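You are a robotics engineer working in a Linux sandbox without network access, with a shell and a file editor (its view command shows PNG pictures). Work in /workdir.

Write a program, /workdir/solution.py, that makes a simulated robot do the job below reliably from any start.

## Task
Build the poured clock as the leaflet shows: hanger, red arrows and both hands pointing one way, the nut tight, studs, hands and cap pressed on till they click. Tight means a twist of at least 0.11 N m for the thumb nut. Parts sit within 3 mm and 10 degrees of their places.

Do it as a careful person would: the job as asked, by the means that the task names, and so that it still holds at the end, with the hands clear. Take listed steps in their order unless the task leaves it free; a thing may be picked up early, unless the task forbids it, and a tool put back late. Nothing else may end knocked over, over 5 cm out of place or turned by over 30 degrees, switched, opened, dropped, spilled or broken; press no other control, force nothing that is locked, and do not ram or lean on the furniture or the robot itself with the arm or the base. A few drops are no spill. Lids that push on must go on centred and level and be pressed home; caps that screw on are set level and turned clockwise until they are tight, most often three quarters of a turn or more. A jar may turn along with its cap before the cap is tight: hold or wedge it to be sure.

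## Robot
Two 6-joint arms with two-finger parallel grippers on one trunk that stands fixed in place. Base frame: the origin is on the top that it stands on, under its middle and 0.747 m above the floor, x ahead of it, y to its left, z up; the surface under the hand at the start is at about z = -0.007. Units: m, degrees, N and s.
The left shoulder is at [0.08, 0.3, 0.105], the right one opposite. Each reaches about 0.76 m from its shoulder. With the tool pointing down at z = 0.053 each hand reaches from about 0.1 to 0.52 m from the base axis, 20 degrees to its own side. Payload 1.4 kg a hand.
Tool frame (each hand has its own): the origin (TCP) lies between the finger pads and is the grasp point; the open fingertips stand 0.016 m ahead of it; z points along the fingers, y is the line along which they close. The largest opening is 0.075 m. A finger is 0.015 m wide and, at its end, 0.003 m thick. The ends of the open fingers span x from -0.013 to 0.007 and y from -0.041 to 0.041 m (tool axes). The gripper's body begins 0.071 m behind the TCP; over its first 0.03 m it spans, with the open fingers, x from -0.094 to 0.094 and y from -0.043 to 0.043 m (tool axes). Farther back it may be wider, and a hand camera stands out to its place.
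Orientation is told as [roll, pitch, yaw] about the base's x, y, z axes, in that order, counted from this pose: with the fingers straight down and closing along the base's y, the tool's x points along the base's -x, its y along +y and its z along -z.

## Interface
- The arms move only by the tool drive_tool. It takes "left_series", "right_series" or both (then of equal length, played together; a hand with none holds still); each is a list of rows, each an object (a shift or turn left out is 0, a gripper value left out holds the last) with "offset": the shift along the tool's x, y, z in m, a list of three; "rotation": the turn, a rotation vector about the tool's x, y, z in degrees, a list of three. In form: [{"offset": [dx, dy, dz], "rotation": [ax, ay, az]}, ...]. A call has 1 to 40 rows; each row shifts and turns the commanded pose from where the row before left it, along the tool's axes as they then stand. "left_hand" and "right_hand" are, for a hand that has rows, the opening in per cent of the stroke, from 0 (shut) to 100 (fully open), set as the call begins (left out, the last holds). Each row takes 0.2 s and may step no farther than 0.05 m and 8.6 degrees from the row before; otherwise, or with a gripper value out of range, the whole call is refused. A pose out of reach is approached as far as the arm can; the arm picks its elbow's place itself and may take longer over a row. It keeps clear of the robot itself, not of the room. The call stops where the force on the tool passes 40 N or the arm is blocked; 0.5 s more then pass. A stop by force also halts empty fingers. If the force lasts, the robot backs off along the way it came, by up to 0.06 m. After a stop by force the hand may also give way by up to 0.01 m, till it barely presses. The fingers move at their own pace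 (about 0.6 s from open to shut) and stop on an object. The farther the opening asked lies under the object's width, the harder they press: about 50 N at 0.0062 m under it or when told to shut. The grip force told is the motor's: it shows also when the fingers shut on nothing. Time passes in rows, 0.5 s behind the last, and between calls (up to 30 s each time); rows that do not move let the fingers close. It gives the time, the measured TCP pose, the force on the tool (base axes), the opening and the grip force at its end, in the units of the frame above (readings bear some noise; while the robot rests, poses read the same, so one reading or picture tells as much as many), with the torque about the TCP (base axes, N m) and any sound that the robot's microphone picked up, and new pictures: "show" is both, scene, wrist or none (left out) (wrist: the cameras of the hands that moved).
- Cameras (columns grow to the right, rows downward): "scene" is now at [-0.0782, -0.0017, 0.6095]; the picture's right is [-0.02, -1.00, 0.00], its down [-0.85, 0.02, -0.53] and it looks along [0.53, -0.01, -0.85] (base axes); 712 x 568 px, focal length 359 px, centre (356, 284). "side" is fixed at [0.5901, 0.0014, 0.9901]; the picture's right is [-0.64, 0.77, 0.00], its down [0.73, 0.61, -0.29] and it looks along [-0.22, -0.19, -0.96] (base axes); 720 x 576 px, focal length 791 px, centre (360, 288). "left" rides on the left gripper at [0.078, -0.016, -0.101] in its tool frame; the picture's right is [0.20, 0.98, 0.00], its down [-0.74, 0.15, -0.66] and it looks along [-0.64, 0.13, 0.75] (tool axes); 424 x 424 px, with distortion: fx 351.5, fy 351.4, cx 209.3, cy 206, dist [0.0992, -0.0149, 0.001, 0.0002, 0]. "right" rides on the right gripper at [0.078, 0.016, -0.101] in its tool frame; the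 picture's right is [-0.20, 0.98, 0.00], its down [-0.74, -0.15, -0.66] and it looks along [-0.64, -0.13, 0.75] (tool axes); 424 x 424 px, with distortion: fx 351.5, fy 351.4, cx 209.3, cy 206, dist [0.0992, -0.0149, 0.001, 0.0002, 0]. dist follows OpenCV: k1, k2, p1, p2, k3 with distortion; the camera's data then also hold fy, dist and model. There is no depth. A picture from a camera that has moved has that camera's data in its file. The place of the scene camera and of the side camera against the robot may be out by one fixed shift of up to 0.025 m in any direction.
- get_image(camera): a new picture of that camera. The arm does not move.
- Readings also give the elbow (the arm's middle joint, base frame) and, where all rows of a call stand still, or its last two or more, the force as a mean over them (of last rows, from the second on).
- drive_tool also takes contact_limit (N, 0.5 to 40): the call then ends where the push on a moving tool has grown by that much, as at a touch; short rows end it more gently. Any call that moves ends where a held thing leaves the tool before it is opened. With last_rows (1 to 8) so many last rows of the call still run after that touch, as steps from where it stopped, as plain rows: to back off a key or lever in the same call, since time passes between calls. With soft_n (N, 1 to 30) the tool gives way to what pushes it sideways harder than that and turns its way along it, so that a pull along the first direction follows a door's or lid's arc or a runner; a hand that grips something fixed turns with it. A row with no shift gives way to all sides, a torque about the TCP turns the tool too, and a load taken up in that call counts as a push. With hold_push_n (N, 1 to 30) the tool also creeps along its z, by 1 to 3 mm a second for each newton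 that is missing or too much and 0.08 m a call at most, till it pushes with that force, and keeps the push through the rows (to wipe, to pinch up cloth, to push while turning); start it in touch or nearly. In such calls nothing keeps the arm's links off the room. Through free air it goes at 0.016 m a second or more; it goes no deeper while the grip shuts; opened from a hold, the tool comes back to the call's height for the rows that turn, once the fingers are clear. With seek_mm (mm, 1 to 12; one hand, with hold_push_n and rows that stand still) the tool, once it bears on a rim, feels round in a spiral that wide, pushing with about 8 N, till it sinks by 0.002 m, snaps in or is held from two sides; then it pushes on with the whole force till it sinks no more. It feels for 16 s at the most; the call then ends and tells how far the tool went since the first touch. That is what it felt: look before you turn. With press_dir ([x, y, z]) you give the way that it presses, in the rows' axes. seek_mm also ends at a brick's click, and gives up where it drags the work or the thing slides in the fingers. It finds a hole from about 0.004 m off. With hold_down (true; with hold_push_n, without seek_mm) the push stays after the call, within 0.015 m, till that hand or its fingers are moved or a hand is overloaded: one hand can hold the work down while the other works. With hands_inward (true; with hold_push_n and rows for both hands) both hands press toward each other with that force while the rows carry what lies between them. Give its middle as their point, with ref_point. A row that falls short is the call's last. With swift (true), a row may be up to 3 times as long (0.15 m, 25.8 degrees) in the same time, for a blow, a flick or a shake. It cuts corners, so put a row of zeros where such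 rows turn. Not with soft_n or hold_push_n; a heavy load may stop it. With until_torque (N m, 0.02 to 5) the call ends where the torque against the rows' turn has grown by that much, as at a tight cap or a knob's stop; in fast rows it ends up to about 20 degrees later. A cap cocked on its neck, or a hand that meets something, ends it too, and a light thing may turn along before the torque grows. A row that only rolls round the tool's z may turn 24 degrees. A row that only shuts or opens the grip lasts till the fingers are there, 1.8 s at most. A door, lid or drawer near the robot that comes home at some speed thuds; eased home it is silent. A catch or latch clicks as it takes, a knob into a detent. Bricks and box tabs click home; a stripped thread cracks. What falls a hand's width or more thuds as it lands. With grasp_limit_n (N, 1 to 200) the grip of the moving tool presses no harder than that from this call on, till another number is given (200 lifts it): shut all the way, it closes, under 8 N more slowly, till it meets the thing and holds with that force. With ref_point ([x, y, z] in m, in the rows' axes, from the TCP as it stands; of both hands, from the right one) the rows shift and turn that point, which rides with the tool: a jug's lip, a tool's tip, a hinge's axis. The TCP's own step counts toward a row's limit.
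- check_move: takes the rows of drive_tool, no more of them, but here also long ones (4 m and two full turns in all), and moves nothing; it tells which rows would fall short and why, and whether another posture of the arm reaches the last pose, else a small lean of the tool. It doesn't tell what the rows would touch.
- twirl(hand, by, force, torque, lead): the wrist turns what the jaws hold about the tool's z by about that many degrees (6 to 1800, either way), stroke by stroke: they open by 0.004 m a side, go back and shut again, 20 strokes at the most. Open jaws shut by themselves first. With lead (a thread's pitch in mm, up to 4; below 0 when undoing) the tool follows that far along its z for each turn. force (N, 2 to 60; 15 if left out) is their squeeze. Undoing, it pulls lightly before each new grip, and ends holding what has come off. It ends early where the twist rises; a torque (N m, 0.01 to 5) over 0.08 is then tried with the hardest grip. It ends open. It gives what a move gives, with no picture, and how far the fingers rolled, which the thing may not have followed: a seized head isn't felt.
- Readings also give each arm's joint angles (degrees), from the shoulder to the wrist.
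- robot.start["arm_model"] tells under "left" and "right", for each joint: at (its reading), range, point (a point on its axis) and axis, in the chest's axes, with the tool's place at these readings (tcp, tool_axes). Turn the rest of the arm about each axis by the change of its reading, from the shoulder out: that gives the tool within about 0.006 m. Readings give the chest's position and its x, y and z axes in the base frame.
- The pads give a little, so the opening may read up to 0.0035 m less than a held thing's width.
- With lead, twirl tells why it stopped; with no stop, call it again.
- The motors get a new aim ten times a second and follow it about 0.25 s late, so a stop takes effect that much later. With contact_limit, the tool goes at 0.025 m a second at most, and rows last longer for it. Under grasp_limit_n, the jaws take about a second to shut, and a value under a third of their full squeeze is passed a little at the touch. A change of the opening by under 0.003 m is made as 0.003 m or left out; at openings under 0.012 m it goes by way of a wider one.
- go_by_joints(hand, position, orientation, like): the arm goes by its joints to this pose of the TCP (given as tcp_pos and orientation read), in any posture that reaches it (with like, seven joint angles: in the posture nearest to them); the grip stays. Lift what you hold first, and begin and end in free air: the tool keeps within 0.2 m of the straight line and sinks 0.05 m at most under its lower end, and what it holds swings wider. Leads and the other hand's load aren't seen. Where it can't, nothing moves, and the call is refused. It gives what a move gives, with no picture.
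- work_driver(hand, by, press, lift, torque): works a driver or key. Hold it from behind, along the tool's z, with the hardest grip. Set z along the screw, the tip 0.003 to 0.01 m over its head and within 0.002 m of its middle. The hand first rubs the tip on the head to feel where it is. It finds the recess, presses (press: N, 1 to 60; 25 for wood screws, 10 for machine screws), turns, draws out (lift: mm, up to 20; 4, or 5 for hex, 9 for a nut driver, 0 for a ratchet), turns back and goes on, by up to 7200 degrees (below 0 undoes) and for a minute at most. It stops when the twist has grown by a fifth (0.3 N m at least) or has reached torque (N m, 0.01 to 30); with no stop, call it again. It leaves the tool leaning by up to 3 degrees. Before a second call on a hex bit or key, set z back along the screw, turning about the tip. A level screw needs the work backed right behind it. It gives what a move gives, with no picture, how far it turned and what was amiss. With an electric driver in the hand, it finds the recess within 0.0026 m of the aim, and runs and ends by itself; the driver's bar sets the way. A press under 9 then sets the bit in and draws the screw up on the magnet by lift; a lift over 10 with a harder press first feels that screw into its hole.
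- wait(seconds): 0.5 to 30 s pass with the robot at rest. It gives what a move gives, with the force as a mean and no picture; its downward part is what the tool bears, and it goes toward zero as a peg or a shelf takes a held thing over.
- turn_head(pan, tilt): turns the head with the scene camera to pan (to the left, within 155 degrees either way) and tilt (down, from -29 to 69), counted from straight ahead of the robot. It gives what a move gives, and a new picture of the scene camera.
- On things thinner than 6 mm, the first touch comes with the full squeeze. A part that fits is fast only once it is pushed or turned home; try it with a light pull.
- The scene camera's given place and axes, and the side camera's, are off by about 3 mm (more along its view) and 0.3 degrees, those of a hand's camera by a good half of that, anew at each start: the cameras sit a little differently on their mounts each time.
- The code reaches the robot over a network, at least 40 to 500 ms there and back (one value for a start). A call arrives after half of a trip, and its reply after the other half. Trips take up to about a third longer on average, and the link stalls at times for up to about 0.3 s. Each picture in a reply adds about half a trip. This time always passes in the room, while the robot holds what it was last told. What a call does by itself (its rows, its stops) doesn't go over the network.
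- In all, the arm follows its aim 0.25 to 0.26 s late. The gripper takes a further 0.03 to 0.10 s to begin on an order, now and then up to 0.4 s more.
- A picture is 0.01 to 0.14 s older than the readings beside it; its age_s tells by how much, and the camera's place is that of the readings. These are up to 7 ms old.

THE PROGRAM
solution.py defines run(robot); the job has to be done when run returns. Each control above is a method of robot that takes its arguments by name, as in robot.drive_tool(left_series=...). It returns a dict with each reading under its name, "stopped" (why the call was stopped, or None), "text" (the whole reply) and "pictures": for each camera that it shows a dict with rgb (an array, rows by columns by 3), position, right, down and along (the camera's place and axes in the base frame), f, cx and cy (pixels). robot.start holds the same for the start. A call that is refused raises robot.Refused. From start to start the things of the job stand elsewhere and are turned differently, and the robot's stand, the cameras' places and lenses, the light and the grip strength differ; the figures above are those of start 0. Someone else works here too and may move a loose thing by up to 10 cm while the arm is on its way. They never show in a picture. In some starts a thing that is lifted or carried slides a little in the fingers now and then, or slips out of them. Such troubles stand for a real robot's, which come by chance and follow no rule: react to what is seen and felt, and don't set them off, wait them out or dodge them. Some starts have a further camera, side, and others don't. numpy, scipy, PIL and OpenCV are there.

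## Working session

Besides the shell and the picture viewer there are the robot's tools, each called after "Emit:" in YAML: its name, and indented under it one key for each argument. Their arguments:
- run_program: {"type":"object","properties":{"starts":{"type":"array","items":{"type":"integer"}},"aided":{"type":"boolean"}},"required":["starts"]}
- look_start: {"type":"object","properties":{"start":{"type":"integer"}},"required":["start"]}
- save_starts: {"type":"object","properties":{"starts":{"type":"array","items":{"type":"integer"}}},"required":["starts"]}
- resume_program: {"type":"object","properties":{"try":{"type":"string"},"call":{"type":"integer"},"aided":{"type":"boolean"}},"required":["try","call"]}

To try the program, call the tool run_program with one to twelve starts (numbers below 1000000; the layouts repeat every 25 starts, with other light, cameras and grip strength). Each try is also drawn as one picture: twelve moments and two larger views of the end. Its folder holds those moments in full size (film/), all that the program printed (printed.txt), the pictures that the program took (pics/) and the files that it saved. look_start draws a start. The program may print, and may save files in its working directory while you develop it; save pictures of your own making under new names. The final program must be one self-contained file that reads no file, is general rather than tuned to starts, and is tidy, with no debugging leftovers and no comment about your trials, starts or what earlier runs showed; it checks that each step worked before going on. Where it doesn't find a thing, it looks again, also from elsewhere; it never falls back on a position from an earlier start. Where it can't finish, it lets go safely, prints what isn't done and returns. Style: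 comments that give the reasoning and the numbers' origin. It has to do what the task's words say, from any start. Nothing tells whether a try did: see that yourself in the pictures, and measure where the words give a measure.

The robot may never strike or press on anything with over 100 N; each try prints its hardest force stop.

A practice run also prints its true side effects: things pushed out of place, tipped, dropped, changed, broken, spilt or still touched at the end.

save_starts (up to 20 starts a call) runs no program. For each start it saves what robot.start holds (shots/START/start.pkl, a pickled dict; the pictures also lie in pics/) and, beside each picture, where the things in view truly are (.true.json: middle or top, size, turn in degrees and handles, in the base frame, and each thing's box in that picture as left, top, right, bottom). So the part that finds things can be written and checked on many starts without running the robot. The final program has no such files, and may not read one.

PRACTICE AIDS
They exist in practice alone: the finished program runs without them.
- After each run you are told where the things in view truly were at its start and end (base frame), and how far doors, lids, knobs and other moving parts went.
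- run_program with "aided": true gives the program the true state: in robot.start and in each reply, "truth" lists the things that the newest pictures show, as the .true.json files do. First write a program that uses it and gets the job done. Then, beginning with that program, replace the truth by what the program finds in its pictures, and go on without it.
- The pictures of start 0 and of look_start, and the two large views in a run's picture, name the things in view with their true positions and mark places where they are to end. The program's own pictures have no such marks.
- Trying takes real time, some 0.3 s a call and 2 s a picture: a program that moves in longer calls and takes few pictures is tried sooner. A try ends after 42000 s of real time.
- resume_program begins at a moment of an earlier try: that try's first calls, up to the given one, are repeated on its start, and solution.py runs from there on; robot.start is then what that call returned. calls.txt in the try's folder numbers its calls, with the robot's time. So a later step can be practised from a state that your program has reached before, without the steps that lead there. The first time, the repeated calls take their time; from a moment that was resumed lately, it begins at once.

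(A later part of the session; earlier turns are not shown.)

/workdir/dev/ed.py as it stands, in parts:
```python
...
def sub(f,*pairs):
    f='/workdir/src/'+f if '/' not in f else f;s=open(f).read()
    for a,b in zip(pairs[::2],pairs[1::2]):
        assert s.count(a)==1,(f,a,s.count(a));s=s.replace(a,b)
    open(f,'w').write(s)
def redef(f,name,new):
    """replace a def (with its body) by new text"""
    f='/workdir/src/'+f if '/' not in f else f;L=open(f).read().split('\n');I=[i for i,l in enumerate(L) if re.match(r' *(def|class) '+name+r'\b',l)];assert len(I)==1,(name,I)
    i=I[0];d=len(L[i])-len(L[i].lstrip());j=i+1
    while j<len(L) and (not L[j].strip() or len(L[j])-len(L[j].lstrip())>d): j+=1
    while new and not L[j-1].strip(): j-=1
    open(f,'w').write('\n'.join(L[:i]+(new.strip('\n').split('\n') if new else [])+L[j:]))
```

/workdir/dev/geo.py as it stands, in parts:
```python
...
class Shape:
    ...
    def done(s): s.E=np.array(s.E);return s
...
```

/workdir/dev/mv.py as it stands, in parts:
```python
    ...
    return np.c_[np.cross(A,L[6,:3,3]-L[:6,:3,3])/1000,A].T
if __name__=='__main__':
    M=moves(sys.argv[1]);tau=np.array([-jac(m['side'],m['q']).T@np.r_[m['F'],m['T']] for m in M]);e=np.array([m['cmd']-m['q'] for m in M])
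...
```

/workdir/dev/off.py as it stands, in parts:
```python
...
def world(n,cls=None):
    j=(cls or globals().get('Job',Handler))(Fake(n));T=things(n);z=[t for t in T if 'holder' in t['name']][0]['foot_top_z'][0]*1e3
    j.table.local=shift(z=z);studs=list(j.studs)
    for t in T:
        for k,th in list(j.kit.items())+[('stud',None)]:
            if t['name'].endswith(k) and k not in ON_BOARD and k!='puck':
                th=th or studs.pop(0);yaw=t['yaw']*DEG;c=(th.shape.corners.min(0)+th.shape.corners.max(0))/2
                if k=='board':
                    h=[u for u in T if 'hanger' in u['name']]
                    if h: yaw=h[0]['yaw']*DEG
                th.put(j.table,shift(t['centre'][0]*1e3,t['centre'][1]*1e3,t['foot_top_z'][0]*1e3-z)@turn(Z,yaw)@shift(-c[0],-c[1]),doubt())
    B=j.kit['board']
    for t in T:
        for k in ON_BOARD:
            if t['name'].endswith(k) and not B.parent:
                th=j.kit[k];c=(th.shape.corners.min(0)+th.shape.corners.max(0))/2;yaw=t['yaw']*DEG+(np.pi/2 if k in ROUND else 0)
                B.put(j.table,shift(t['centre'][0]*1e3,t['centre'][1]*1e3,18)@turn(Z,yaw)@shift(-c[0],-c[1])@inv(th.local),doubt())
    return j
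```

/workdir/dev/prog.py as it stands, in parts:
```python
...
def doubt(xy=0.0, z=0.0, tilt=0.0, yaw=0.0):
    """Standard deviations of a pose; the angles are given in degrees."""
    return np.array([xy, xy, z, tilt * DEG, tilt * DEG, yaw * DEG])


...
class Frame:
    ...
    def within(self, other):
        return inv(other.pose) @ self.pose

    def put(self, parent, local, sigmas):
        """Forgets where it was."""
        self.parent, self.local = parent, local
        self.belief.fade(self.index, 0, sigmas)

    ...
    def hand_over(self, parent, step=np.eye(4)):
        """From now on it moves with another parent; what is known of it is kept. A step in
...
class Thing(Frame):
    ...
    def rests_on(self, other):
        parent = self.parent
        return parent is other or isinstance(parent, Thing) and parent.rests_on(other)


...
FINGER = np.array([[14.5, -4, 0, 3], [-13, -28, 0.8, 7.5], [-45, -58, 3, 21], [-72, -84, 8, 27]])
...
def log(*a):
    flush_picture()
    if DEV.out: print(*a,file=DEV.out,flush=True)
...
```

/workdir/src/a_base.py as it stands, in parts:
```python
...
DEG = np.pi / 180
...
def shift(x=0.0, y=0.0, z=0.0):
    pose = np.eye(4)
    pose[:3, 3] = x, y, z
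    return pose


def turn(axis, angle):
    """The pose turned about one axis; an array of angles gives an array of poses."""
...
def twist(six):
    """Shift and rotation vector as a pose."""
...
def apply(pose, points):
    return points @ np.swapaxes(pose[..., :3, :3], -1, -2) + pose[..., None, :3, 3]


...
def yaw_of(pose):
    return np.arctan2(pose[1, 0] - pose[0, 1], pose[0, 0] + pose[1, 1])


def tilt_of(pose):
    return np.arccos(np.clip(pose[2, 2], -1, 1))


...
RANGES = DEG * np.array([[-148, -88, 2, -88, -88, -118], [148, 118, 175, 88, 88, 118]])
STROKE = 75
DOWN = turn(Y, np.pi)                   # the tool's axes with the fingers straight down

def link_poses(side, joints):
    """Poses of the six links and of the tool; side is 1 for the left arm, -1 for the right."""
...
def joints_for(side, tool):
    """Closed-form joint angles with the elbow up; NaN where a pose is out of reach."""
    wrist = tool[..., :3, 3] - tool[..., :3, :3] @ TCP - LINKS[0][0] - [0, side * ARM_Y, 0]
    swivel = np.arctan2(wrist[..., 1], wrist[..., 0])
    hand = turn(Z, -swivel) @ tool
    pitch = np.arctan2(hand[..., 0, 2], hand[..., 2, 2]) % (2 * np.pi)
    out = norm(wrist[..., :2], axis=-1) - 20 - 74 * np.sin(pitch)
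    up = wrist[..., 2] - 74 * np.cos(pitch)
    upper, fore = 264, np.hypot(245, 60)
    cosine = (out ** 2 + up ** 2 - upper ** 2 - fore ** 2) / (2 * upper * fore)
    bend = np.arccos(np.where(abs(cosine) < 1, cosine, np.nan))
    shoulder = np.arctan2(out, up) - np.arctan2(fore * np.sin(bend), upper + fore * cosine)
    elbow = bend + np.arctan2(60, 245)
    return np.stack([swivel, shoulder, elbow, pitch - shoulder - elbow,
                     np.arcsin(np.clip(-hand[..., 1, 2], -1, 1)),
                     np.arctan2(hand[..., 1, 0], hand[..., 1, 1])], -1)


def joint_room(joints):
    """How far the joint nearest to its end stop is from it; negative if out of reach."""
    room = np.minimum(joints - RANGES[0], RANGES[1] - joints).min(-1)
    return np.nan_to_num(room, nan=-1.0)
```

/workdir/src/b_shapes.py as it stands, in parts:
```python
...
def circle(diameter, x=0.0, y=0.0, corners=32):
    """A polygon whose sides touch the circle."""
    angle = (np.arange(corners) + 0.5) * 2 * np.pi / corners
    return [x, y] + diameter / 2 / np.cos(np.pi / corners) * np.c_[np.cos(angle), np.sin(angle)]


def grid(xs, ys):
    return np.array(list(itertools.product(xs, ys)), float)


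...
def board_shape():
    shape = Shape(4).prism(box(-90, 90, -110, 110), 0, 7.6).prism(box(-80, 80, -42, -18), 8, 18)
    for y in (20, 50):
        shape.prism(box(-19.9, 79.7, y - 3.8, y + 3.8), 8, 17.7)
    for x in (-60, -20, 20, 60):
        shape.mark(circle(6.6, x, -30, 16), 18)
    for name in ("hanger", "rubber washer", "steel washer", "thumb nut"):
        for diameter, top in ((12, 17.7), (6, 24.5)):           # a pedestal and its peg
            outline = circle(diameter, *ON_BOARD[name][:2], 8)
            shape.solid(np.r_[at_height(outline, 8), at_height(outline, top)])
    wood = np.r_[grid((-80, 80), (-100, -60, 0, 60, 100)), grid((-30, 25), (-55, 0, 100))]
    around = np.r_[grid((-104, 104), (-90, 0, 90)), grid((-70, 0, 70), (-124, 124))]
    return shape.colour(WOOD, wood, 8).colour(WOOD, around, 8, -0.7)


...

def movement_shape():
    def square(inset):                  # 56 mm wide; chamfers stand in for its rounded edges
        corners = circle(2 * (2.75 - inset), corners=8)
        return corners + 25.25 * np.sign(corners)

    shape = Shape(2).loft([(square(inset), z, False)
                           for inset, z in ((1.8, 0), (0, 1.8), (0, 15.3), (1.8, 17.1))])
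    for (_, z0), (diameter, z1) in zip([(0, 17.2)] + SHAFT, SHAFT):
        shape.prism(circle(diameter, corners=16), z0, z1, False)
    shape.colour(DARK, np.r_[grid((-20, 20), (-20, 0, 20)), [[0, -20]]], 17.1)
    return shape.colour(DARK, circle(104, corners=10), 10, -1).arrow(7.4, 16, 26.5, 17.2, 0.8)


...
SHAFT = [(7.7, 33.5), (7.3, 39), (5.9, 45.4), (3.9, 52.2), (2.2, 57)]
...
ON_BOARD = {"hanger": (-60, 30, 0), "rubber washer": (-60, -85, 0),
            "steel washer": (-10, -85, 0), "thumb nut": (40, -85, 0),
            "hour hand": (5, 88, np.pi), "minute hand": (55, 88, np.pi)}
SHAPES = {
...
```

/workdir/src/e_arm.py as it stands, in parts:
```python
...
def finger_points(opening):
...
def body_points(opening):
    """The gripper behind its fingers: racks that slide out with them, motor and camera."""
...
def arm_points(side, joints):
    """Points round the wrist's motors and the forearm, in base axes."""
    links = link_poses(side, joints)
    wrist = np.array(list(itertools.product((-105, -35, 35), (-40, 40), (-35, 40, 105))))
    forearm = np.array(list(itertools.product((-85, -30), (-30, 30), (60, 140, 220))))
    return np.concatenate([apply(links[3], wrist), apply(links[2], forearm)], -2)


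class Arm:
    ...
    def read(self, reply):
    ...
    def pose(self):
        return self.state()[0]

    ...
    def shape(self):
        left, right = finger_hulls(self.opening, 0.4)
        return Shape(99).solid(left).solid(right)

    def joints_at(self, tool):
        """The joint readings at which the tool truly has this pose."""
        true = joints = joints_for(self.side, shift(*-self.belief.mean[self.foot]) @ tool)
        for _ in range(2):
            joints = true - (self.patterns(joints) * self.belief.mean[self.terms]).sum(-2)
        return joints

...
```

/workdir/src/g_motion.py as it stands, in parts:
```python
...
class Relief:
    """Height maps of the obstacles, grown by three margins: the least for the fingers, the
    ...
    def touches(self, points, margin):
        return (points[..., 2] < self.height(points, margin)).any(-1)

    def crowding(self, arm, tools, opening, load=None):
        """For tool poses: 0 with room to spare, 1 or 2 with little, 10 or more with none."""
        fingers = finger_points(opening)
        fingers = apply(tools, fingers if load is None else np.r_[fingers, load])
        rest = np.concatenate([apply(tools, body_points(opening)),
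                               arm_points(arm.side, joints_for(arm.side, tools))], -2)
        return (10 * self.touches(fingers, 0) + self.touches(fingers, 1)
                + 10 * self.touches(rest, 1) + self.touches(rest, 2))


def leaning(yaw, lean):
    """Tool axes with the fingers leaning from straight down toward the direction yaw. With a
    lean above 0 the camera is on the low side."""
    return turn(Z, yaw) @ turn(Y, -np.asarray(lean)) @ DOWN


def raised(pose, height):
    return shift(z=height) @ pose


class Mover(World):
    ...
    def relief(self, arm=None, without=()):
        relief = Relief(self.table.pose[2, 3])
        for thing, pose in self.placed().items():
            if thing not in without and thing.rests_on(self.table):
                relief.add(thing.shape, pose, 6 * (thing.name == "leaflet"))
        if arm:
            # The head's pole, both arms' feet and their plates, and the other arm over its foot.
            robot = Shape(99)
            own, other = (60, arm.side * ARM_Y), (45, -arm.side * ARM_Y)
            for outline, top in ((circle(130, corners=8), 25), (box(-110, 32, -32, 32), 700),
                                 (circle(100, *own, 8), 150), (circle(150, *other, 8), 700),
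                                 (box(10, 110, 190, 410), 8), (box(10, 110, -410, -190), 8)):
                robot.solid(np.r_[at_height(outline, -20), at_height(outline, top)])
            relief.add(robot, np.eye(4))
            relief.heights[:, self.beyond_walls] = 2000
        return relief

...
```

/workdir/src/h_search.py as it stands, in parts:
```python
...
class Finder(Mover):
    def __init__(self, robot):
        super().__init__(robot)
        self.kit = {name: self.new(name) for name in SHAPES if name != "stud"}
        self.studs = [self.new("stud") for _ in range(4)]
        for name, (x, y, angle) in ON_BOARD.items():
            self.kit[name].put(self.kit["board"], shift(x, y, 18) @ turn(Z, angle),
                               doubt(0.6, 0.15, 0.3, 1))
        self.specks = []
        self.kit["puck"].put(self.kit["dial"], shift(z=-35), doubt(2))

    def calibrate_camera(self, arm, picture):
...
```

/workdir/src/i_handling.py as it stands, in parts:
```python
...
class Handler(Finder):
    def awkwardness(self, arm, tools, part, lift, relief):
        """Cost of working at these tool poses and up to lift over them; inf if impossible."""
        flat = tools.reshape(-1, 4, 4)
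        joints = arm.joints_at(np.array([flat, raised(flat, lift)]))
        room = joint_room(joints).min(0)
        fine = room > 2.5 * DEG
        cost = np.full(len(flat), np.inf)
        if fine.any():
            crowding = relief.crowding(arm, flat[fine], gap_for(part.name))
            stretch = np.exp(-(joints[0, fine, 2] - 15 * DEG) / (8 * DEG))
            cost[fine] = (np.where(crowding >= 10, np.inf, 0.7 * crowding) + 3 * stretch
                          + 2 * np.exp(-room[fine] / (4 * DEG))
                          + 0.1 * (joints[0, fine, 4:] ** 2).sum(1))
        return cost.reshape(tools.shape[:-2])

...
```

```bash
cd /workdir; mv src/i_handling.py dev/old_handling.py; cat > src/i_planning.py <<'E'
# ------------------------------------------------------------------ choosing grips

# For each part: its width between the pads, and the height on it at which it is held.
HOLDS = {"movement": (56, 10.5), "hanger": (22, -1.2), "rubber washer": (24, -0.3),
         "dial": (5, 2.5), "steel washer": (20, -1), "thumb nut": (22.5, 3), "stud": (12, 9),
         "hour hand": (15, 3.5), "minute hand": (15, 3.8), "cap": (12, 4.5)}
ROUND = ("rubber washer", "steel washer", "thumb nut", "stud", "cap")
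TURNS = turn(Z, np.arange(0, 360, 10) * DEG)
REGRASP = 4                             # the cost of setting a part down to take it anew
RIM_WAY = 38                            # the fingers come at the dial's rim from this far


def gap_for(name):
    """The opening with which the fingers go round a part."""
    return HOLDS[name][0] + (27 if name == "dial" else 11)


def pinch(height, leans):
    """Tool poses that have a point of the z axis 3.5 mm inside the fingers' lowest corner."""
    point = np.zeros(np.shape(leans) + (6,))
    point[..., X], point[..., Z] = np.clip(1.5 + 3 * np.sin(2 * leans), -0.5, 4), FINGER[0, 0] - 3.5
    tools = leaning(0, leans) @ twist(-point)
    tools[..., Z, 3] += height + 2 * np.cos(leans)
    return tools


def grips(name):
    """Tool poses in a part's axes, and their costs when turned about its axis by TURNS."""
    if name == "dial":
        # It is wider than the stroke, so it is pinched at its rim with the hand on its side.
        skews, sides = grid((-20, 0, 20, 35), (-1, 1)).T
        tools = (shift(-68, 0, 2.5) @ leaning(-skews * sides * DEG, np.pi / 2)
                 @ turn(Z, sides * np.pi / 2))
        return tools, np.outer(((skews - 4) / 25) ** 2, np.ones(len(TURNS)))
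    leans = np.arange(-40, 56, 4)
    if name in KNOBS:                   # they may lie on their side or stand on their head
        leans = np.r_[np.arange(-145, -60, 10), np.arange(-60, 70, 4), np.arange(75, 146, 10)]
    tools = pinch(HOLDS[name][1], leans * DEG)
    ways = np.zeros(len(TURNS))
    if name == "movement":
        ways[np.arange(len(TURNS)) % 9 > 0] = np.inf
    elif name == "hanger":              # by its edges, beside the hole or clear of the movement
        ways[1:] = np.inf
        places = [shift(y=y) @ TURNS[way] for y in (4, 38) for way in (9, 27)]
        return (np.concatenate([place @ tools for place in places]),
                np.repeat([0, 0, 0.5, 0.5], len(tools))[:, None] + ways)
    elif name.endswith("hand"):         # one finger would stand over the blade
        ways = 1.2 * (abs(TURNS[:, 0, 0]) > 0.6)
    return tools, np.tile(ways, (len(tools), 1))


def attitudes(name, taking):
    """How a grip may be tipped against a part that lies free, with the costs. The closing
    pads then tip the part likewise."""
    if name == "dial":                  # so steep that the gripper's body clears the table
        return [(shift(-75) @ turn(Y, angle * DEG) @ shift(75, 0, 9.5), (angle / 28) ** 4)
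                for angle in (13, 19, 25, 30, 35)]
    options = [(np.eye(4), 0)] + [(shift(z=2.2), 2)] * taking
    if taking and name in KNOBS:        # rolled to its side, the hand reaches farther
        middle = HOLDS[name][1]
        options += [(shift(z=middle + 1) @ turn(X, angle * DEG) @ shift(z=-middle),
                     3 + (angle / 20) ** 2) for angle in (-35, -25, -12, 12, 25, 35)]
    return options


class Station:
    """A place where a part is taken up or set down, turned by any of TURNS. The part has to
    go straight up or down below the height top, and is let go of at the height end."""

    def __init__(self, parent, local, tips, top=0.0, end=0.0, lying=None):
        self.parent, self.local, self.top, self.end = parent, local, top, end
        self.tips, self.tip_costs = (np.array(each) for each in zip(*tips))
        self.poses = local @ TURNS @ (np.eye(4) if lying is None else lying)
        # The hand's heading for [way of the grip, turn of the part].
        steps = np.arange(len(TURNS))
        self.heading = (steps[:, None] * (lying is None) + steps) % len(TURNS)
        self.barred = np.zeros(len(TURNS))          # inf where the part can't lie so
        self.onward = np.zeros(len(TURNS))          # the cost of the rest of its way
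        self.is_seat = False


class Planner(Finder):
    def awkwardness(self, arm, relief, tools, gap, lift, spare=3 * DEG):
        """Cost of working at these tool poses and up to lift over them; inf if impossible."""
        flat = tools.reshape(-1, 4, 4)
        cost = np.full(len(flat), np.inf)
        # Where the camera or the gripper's back would be under the table, nothing else counts.
        backs = apply(flat, np.array([[100, 0, -90], [-93, 0, -71]]))[..., Z].min(1)
        some = np.flatnonzero(backs > self.table.pose[Z, 3])
        joints = arm.joints_at(np.array([flat[some], raised(flat[some], lift)]))
        room = np.minimum(joint_room(joints), np.nan_to_num(joints[..., 2]) - STRAIGHT).min(0)
        fine = room > spare
        if fine.any():
            flat, joints, room = flat[some[fine]], joints[0, fine], room[fine]
            crowding = relief.crowding(arm, flat, gap)
            cost[some[fine]] = (np.where(crowding >= 10, np.inf, 0.7 * crowding)
                                + 4 * np.exp((STRAIGHT - joints[:, 2]) / (16 * DEG))
                                + 2 * np.exp(-room / (5 * DEG)) + 0.1 * (joints[:, 4:] ** 2).sum(1)
                                + 2 * (1 + flat[:, Z, Z]))
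        return cost.reshape(tools.shape[:-2])

    def station_costs(self, arm, relief, part, station, tools, spare=3 * DEG):
        """Costs of the grips at a station as [grip, heading, tip]."""
        tools = raised(station.parent.pose @ station.poses[:, None] @ station.tips
                       @ tools[:, None, None], station.end + 2.5 * (part is arm.held))
        gap = gap_for(part.name)
        cost = self.awkwardness(arm, relief, tools, gap, station.top + 10 - station.end, spare)
        if part.name == "dial":
            cost = np.maximum(cost, self.awkwardness(arm, relief, tools @ shift(z=-RIM_WAY),
                                                     gap, 20, spare))
        return cost + station.tip_costs

    def station_of(self, part):
        """Where the part is now."""
        top = 50 if part.name == "dial" else 7 if part.name in ON_BOARD else 0
        on_movement = part.within(self.kit["movement"])[:3, 3]
        if part.name != "movement" and norm(on_movement[:2]) < 6:
            top = SHAFT[-1][1] - on_movement[Z]
        return Station(part, np.eye(4), attitudes(part.name, True), top)

    def free_spots(self, part):
        """Clear places on the table: between the arms, and in easy reach of each."""
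        relief, floor = self.relief(self.arms[0], [part]), self.table.pose[Z, 3]
        room = Relief.CELL * cv2.distanceTransform(np.uint8(relief.heights[0] < floor + 1),
                                                   cv2.DIST_L2, 5)[::5, ::5]
        points = Relief.ORIGIN + 5 * Relief.CELL * np.argwhere(room >= 0)
        room = room.ravel() - norm(part.shape.corners[:, :2], axis=1).max()
        merit, spots = np.where(room > 15, np.minimum(room, 80), -np.inf), []
        for wish in [(280, 0)] * 2 + [(330, 330), (330, -330)] * 2:
            best = np.argmax(merit - 0.25 * norm(points - wish, axis=1))
            spots.append(points[best])
            merit[norm(points - points[best], axis=1) < 110] = -np.inf
        return spots

    def rests(self, part, seat):
        """Where the part can be set down on its way, to be taken with another grip or hand."""
        tips = attitudes(part.name, False)
        if part.name == "dial":
            return [Station(self.kit["puck"], shift(z=35), tips, 50)]
        if part.name == "hanger":       # it can't be taken off the table, and won't lie on a post
            rest = Station(seat.parent, seat.local, tips, seat.top, seat.end)
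            rest.barred[abs(TURNS[:, 0, :2]).max(1) < 0.9] = np.inf
            return [rest]
        if part.name.endswith("washer"):
            return [Station(self.kit["board"], shift(*ON_BOARD[part.name][:2], 18), tips, 7, 2)]
        return [Station(self.table, shift(*spot), tips, lying=lying)
                for spot in self.free_spots(part)
                for lying in [None] + resting_poses(part)[1:2] * (part.name in KNOBS)]

    def plan(self, part, seats, detour=False):
        """The stations on the part's way with their onward costs, by value iteration, and
        the best first grip as its cost, its arm and its pose in the part's axes."""
        tools, own = grips(part.name)
        reliefs = [self.relief(arm, [part]) for arm in self.arms]

        def costs(station):             # [arm, grip, heading, tip]
            return np.array([self.station_costs(arm, relief, part, station, tools)
                             for arm, relief in zip(self.arms, reliefs)])

        def carried():                  # [arm, grip, way]
            return own + np.min([(table + station.onward).min(-1)
                                 for station, table in tables.items()], 0)

        here = self.station_of(part)
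        first = costs(here)
        tables = {seat: costs(seat).min(-1)[..., seat.heading] for seat in seats}
        if detour or (first + carried()[..., None]).min() > first.min() + REGRASP + 4:
            rests = self.rests(part, seats[0])
            for rest in rests:
                rest.onward[:] = np.inf
                tables[rest] = costs(rest).min(-1)[..., rest.heading]
            for _ in range(3):
                onward = REGRASP + carried()[..., None]
                for rest in rests:
                    rest.onward = rest.barred + (tables[rest] + onward).min((0, 1, 2))
        total = first + carried()[..., None]
        side, grip, way, tip = np.unravel_index(total.argmin(), total.shape)
        log("plan", part.name, self.arms[side].name, "lean", round(tilt_of(tools[grip] @ DOWN) / DEG), "way", way, "tip", tip, "cost", total.min().round(1), "pick", first.min().round(1), len(tables), "stations")  #dev
        return list(tables), total.min(), self.arms[side], TURNS[way] @ here.tips[tip] @ tools[grip]

    def choose_place(self, arm, stations):
        """The best station for the held part as it truly sits in the fingers, and the pose
        in the axes of the station's parent to which it is brought."""
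        part = arm.held
        grip, relief = inv(part.within(arm)), self.relief(arm)
        ahead = -grip[:2, 3] if part.name == "dial" else [grip[Y, Y], -grip[X, Y]]
        way = round(np.arctan2(ahead[Y], ahead[X]) / (10 * DEG)) % len(TURNS)
        best = np.inf, None, None
        for station in stations:
            heading = station.heading[way]
            cost = station.onward[:, None] + self.station_costs(
                arm, relief, part, station, (TURNS[-way] @ grip)[None], 0.3 * DEG)[0, heading]
            step, tip = np.unravel_index(cost.argmin(), cost.shape)
            if cost.min() < best[0]:
                best = (cost.min(), station,
                        station.poses[heading[step]] @ station.tips[tip] @ TURNS[-way])
        return best[1:]

    def seats(self, part):
        """Where the part belongs; a stud may go into any free hole."""
        z, end, _ = SEATS[part.name]
        level = [(turn(Y, 10 * DEG * (part.name == "dial")), 0)]    # as tipped as its hole allows
        if part.name == "movement":
            seats = [Station(self.kit["holder"], shift(z=z), level, 6.2, end)]
        elif part.name == "stud":
            holes = [TURNS[k] @ shift(0, 60, z) for k in (0, 9, 18, 27)]
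            taken = [stud.local[:2, 3] for stud in self.studs if stud in self.done]
            seats = [Station(self.kit["dial"], hole, level, 4.6, end) for hole in holes
                     if all(norm(hole[:2, 3] - other) > 10 for other in taken)]
        else:
            seats = [Station(self.kit["movement"], shift(z=z), level, SHAFT[-1][1] - z, end)]
        for seat in seats:
            seat.is_seat = True
            seat.onward[1:] = 0 if part.name in ROUND else np.inf
        return seats
E
cd dev; export OMP_NUM_THREADS=1; PYTHONPATH=. python - <<'E'
from ed import *
s=open('../src/b_shapes.py').read()
s+='''KNOBS = ("stud", "cap")
# The leaflet's steps in their order. For each part: the height of its seat on what takes it
# (the nut's is the top of the thread), the height over that below which it has passed every
# edge on which it can catch, and the height at which the hand aims.
SEATS = {"movement": (12, 2.5, -2), "hanger": (17.1, 6, 3.5), "rubber washer": (18.3, 7, 4),
         "dial": (21.2, 15, 12.5), "steel washer": (26.2, 7, 4), "thumb nut": (33.5, 2.8, -2),
         "stud": (0.4, 2.4, -3), "hour hand": (39, 4, -2), "minute hand": (45.4, 4.2, -2),
         "cap": (52.2, 2.5, -3)}


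def resting_poses(thing):
    """How a thing can rest on a level face: upright, and a knob also on its side or head."""
    if thing.name not in KNOBS:
        return [np.eye(4)]
    height = thing.shape.corners[:, Z].max()
    return [np.eye(4), shift(z=6) @ turn(Y, np.pi / 2) @ shift(z=-height / 2),
            shift(z=height) @ turn(Y, np.pi)]
'''
open('../src/b_shapes.py','w').write(s)
sub('a_base.py','STROKE = 75\n','STRAIGHT = np.arctan2(60, 245)          # the elbow\'s reading with the arm stretched out\nSTROKE = 75\n','elbow = bend + np.arctan2(60, 245)','elbow = bend + STRAIGHT')
sub('h_search.py','        self.specks = []\n','        self.specks = []\n        self.done = []                  # the parts that are in their places\n')
redef('g_motion.py','crowding','''
    def crowding(self, arm, tools, opening, load=None):
        """For tool poses: 0 with room to spare, 1 or 2 with little, 10 or more with none."""
        joints = joints_for(arm.side, tools)
        fingers = finger_points(opening)
        fingers = apply(tools, fingers if load is None else np.r_[fingers, load])
        body = apply(tools, body_points(opening))
        rest = np.concatenate([body, arm_points(arm.side, joints)], -2)
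        # The robot refuses to fold its gripper closer than about 60 mm to its upper arm's axis.
        near = apply(inv(link_poses(arm.side, np.nan_to_num(joints))[1]),
                     np.concatenate([body, fingers[..., ::12, :]], -2))
        near[..., Z] -= np.clip(near[..., Z], 0, 264)
        folded = (norm(near, axis=-1) < 62).any(-1) | (joints[..., 2] + joints[..., 3] > 208 * DEG)
        return (10 * self.touches(fingers, 0) + self.touches(fingers, 1) + 10 * folded
                + 10 * self.touches(rest, 1) + self.touches(rest, 2))
''')
sub('g_motion.py','(circle(130, corners=8), 25)','(circle(175, corners=12), 45)','(circle(100, *own, 8), 150)','(circle(140, *own, 12), 150)')
sub('/workdir/dev/off.py',"globals().get('Job',Handler)","globals().get('Job',Planner)","@turn(Z,yaw)@shift(-c[0],-c[1]),doubt())","@turn(Z,yaw)@shift(-c[0],-c[1])@resting_poses(th)[round(t.get('tilt',0)/90) if k in KNOBS else 0],doubt())")
E
cat > t_plan.py <<'E'
from off import *
import sys
def sim(n,j=None):
    j=j or world(n);out='';t0=time.time()
    if j.kit['dial'].parent: j.kit['puck'].hand_over(j.table)
    for name in SEATS:
        for p in (sorted(j.studs,key=lambda s:-tilt_of(s.pose)) if name=='stud' else [j.kit[name]]):
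            seats=j.seats(p);txt=''
            if p.rests_on(j.table):
              for hop in range(5):
                st,c,a,g=j.plan(p,seats)
                if not np.isfinite(c): txt+=f"X{min(norm(p.pose[:2,3]-[60,y]) for y in(300,-300))/10:.0f}";break
                if hop==0: txt+=f'{c:.0f}'
                T=p.pose@g;tools,_=grips(name);cand=(TURNS[:,None]@tools).reshape(-1,4,4)
                tips=j.station_of(p).tips;cand2=(TURNS[:,None,None]@tips@tools[:,None]).reshape(len(cand),-1,4,4);g0=cand[abs(cand2-g).sum((2,3)).min(1).argmin()]
                p.put(a,inv(g0),doubt());a.held=p;s,L=j.choose_place(a,st);a.held=None
                if s is None: txt+='?';break
                txt+=a.name[0]
                if s.is_seat: seats=[s];break
                p.put(s.parent,s.local@turn(Z,yaw_of(L)) if name=='dial' else L,doubt())
            else: txt='-'
            p.put(seats[0].parent,seats[0].local@shift(z=-5.9*(name=='thumb nut')),doubt());j.done.append(p);out+=f'{txt:7s}'
    print(f'{n:4d}',out,f'{time.time()-t0:.0f}s',flush=True)
if __name__=='__main__':
    for n in eval(sys.argv[1]): sim(n)
E
python build.py; echo "     move   hang   rubb   dial   steel  nut    stud   stud   stud   stud   hour   min    cap"; python t_plan.py "range(0,17)" > /tmp/p1 2>&1 & python t_plan.py "[*range(17,26),32,36,38,39,41,42,45,1007]" > /tmp/p2 2>&1; wait; cat /tmp/p1 /tmp/p2
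```

```text
     move   hang   rubb   dial   steel  nut    stud   stud   stud   stud   hour   min    cap
   0 0r     1r     1r     6l     1r     0r     2r     1r     1r     1r     7rl    7rl    2r      4s
   1 0l     1l     1l     23rrr  1l     1l     X35    1r     1l     1r     1l     2l     2l      4s
   2 1l     2l     1l     4r     1l     1l     1l     1l     2r     1l     1r     1r     2l      3s
   3 0r     1r     0r     5l     1r     0r     1r     1r     3r     1r     3r     7rr    -       3s
   4 1r     3r     1r     4r     1r     1r     10r    1r     3r     2r     4r     X69    2r      3s
   5 0l     1r     1r     12rr   1r     0r     X28    1l     1r     1l     0r     1r     X24     4s
   6 0r     1r     1r     4l     1r     0r     1r     1r     1r     2r     1r     1r     2r      3s
   7 0l     2l     1r     5r     1r     0r     1r     1r     1r     1r     0r     1r     2l      4s
   8 0l     2l     1l     4l     1l     1r     1r     1r     3r     1l     1r     2r     2l      4s
   9 0l     9ll    2l     4r     2l     X69    X74    X77    2l     X73    3l     9ll    3r      3s
  10 2l     7rl    1r     5r     1r     0r     1l     1r     1l     -      1r     1r     -       3s
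  11 1l     2r     1l     28lrr  1l     1l     1r     1l     1l     1l     2l     4r     2l      4s
  12 0l     6rl    1r     9l     1r     0r     X32    1r     1r     1l     0r     0r     2l      4s
  13 X29    1r     1r     14rl   1r     0r     1r     1l     1r     2r     0r     0r     2l      4s
  14 2l     1r     0l     38rrrr 1r     0r     7l     1l     1r     1l     1r     1r     2l      4s
  15 0r     2r     1r     4r     1r     1r     X71    2r     X68    -      3r     5r     2r      3s
  16 0l     2r     1r     5r     1r     1r     1l     1l     1l     1l     4r     4r     2l      4s
  17 6rl    X63    X66    4r     X71    X76    X78    1l     7l     -      X69    X74    -       2s
  18 X11    2r     1l     15rl   1l     1l     1l     1l     1l     1l     2r     3r     2l      4s
  19 0l     2r     1l     24rrr  1r     0r     1r     1l     1l     1r     0r     0r     X8      4s
  20 5rr    2r     1r     4l     1r     1r     3r     1r     X70    3r     9rr    X67    2r      4s
  21 0l     6rl    1l     14lr   1r     0r     1r     1r     2r     1l     1r     1r     1l      4s
  22 0r     1r     1r     4l     1r     0r     X35    1r     2r     4r     1r     3r     2r      3s
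  23 0r     6rl    1r     13rr   1r     0r     2r     1r     -      -      0r     0r     2r      4s
  24 0l     1r     0l     5r     1l     1r     1r     1r     X27    -      1r     1r     2l      3s
  25 0l     2r     1l     7r     1r     0r     1r     1r     1r     1l     2r     2r     1l      4s
  32 0l     2l     1l     4r     1l     1r     1l     1r     2r     2r     1r     1r     2l      4s
  36 1r     1r     1l     24rrr  1r     0r     1r     1r     1l     1l     2r     3r     2l      4s
  38 1r     8rr    1r     12lr   1r     1r     3r     1r     9r     3r     2r     4r     2r      3s
  39 1r     2r     1l     24rrr  1l     1r     1r     1l     1r     2r     2r     3r     2l      4s
  41 0l     1r     1r     7r     1r     0r     1l     1l     2l     1l     2r     2r     1l      4s
  42 2r     2r     1r     4r     1r     1r     5r     1r     2r     9r     3r     X68    2r      3s
  45 2l     1r     1l     4l     1r     1r     1r     1l     1r     2r     3r     3r     2l      3s
1007 2r     1l     1l     5r     1l     0r     1l     1r     1r     -      0r     0r     2l      3s
```

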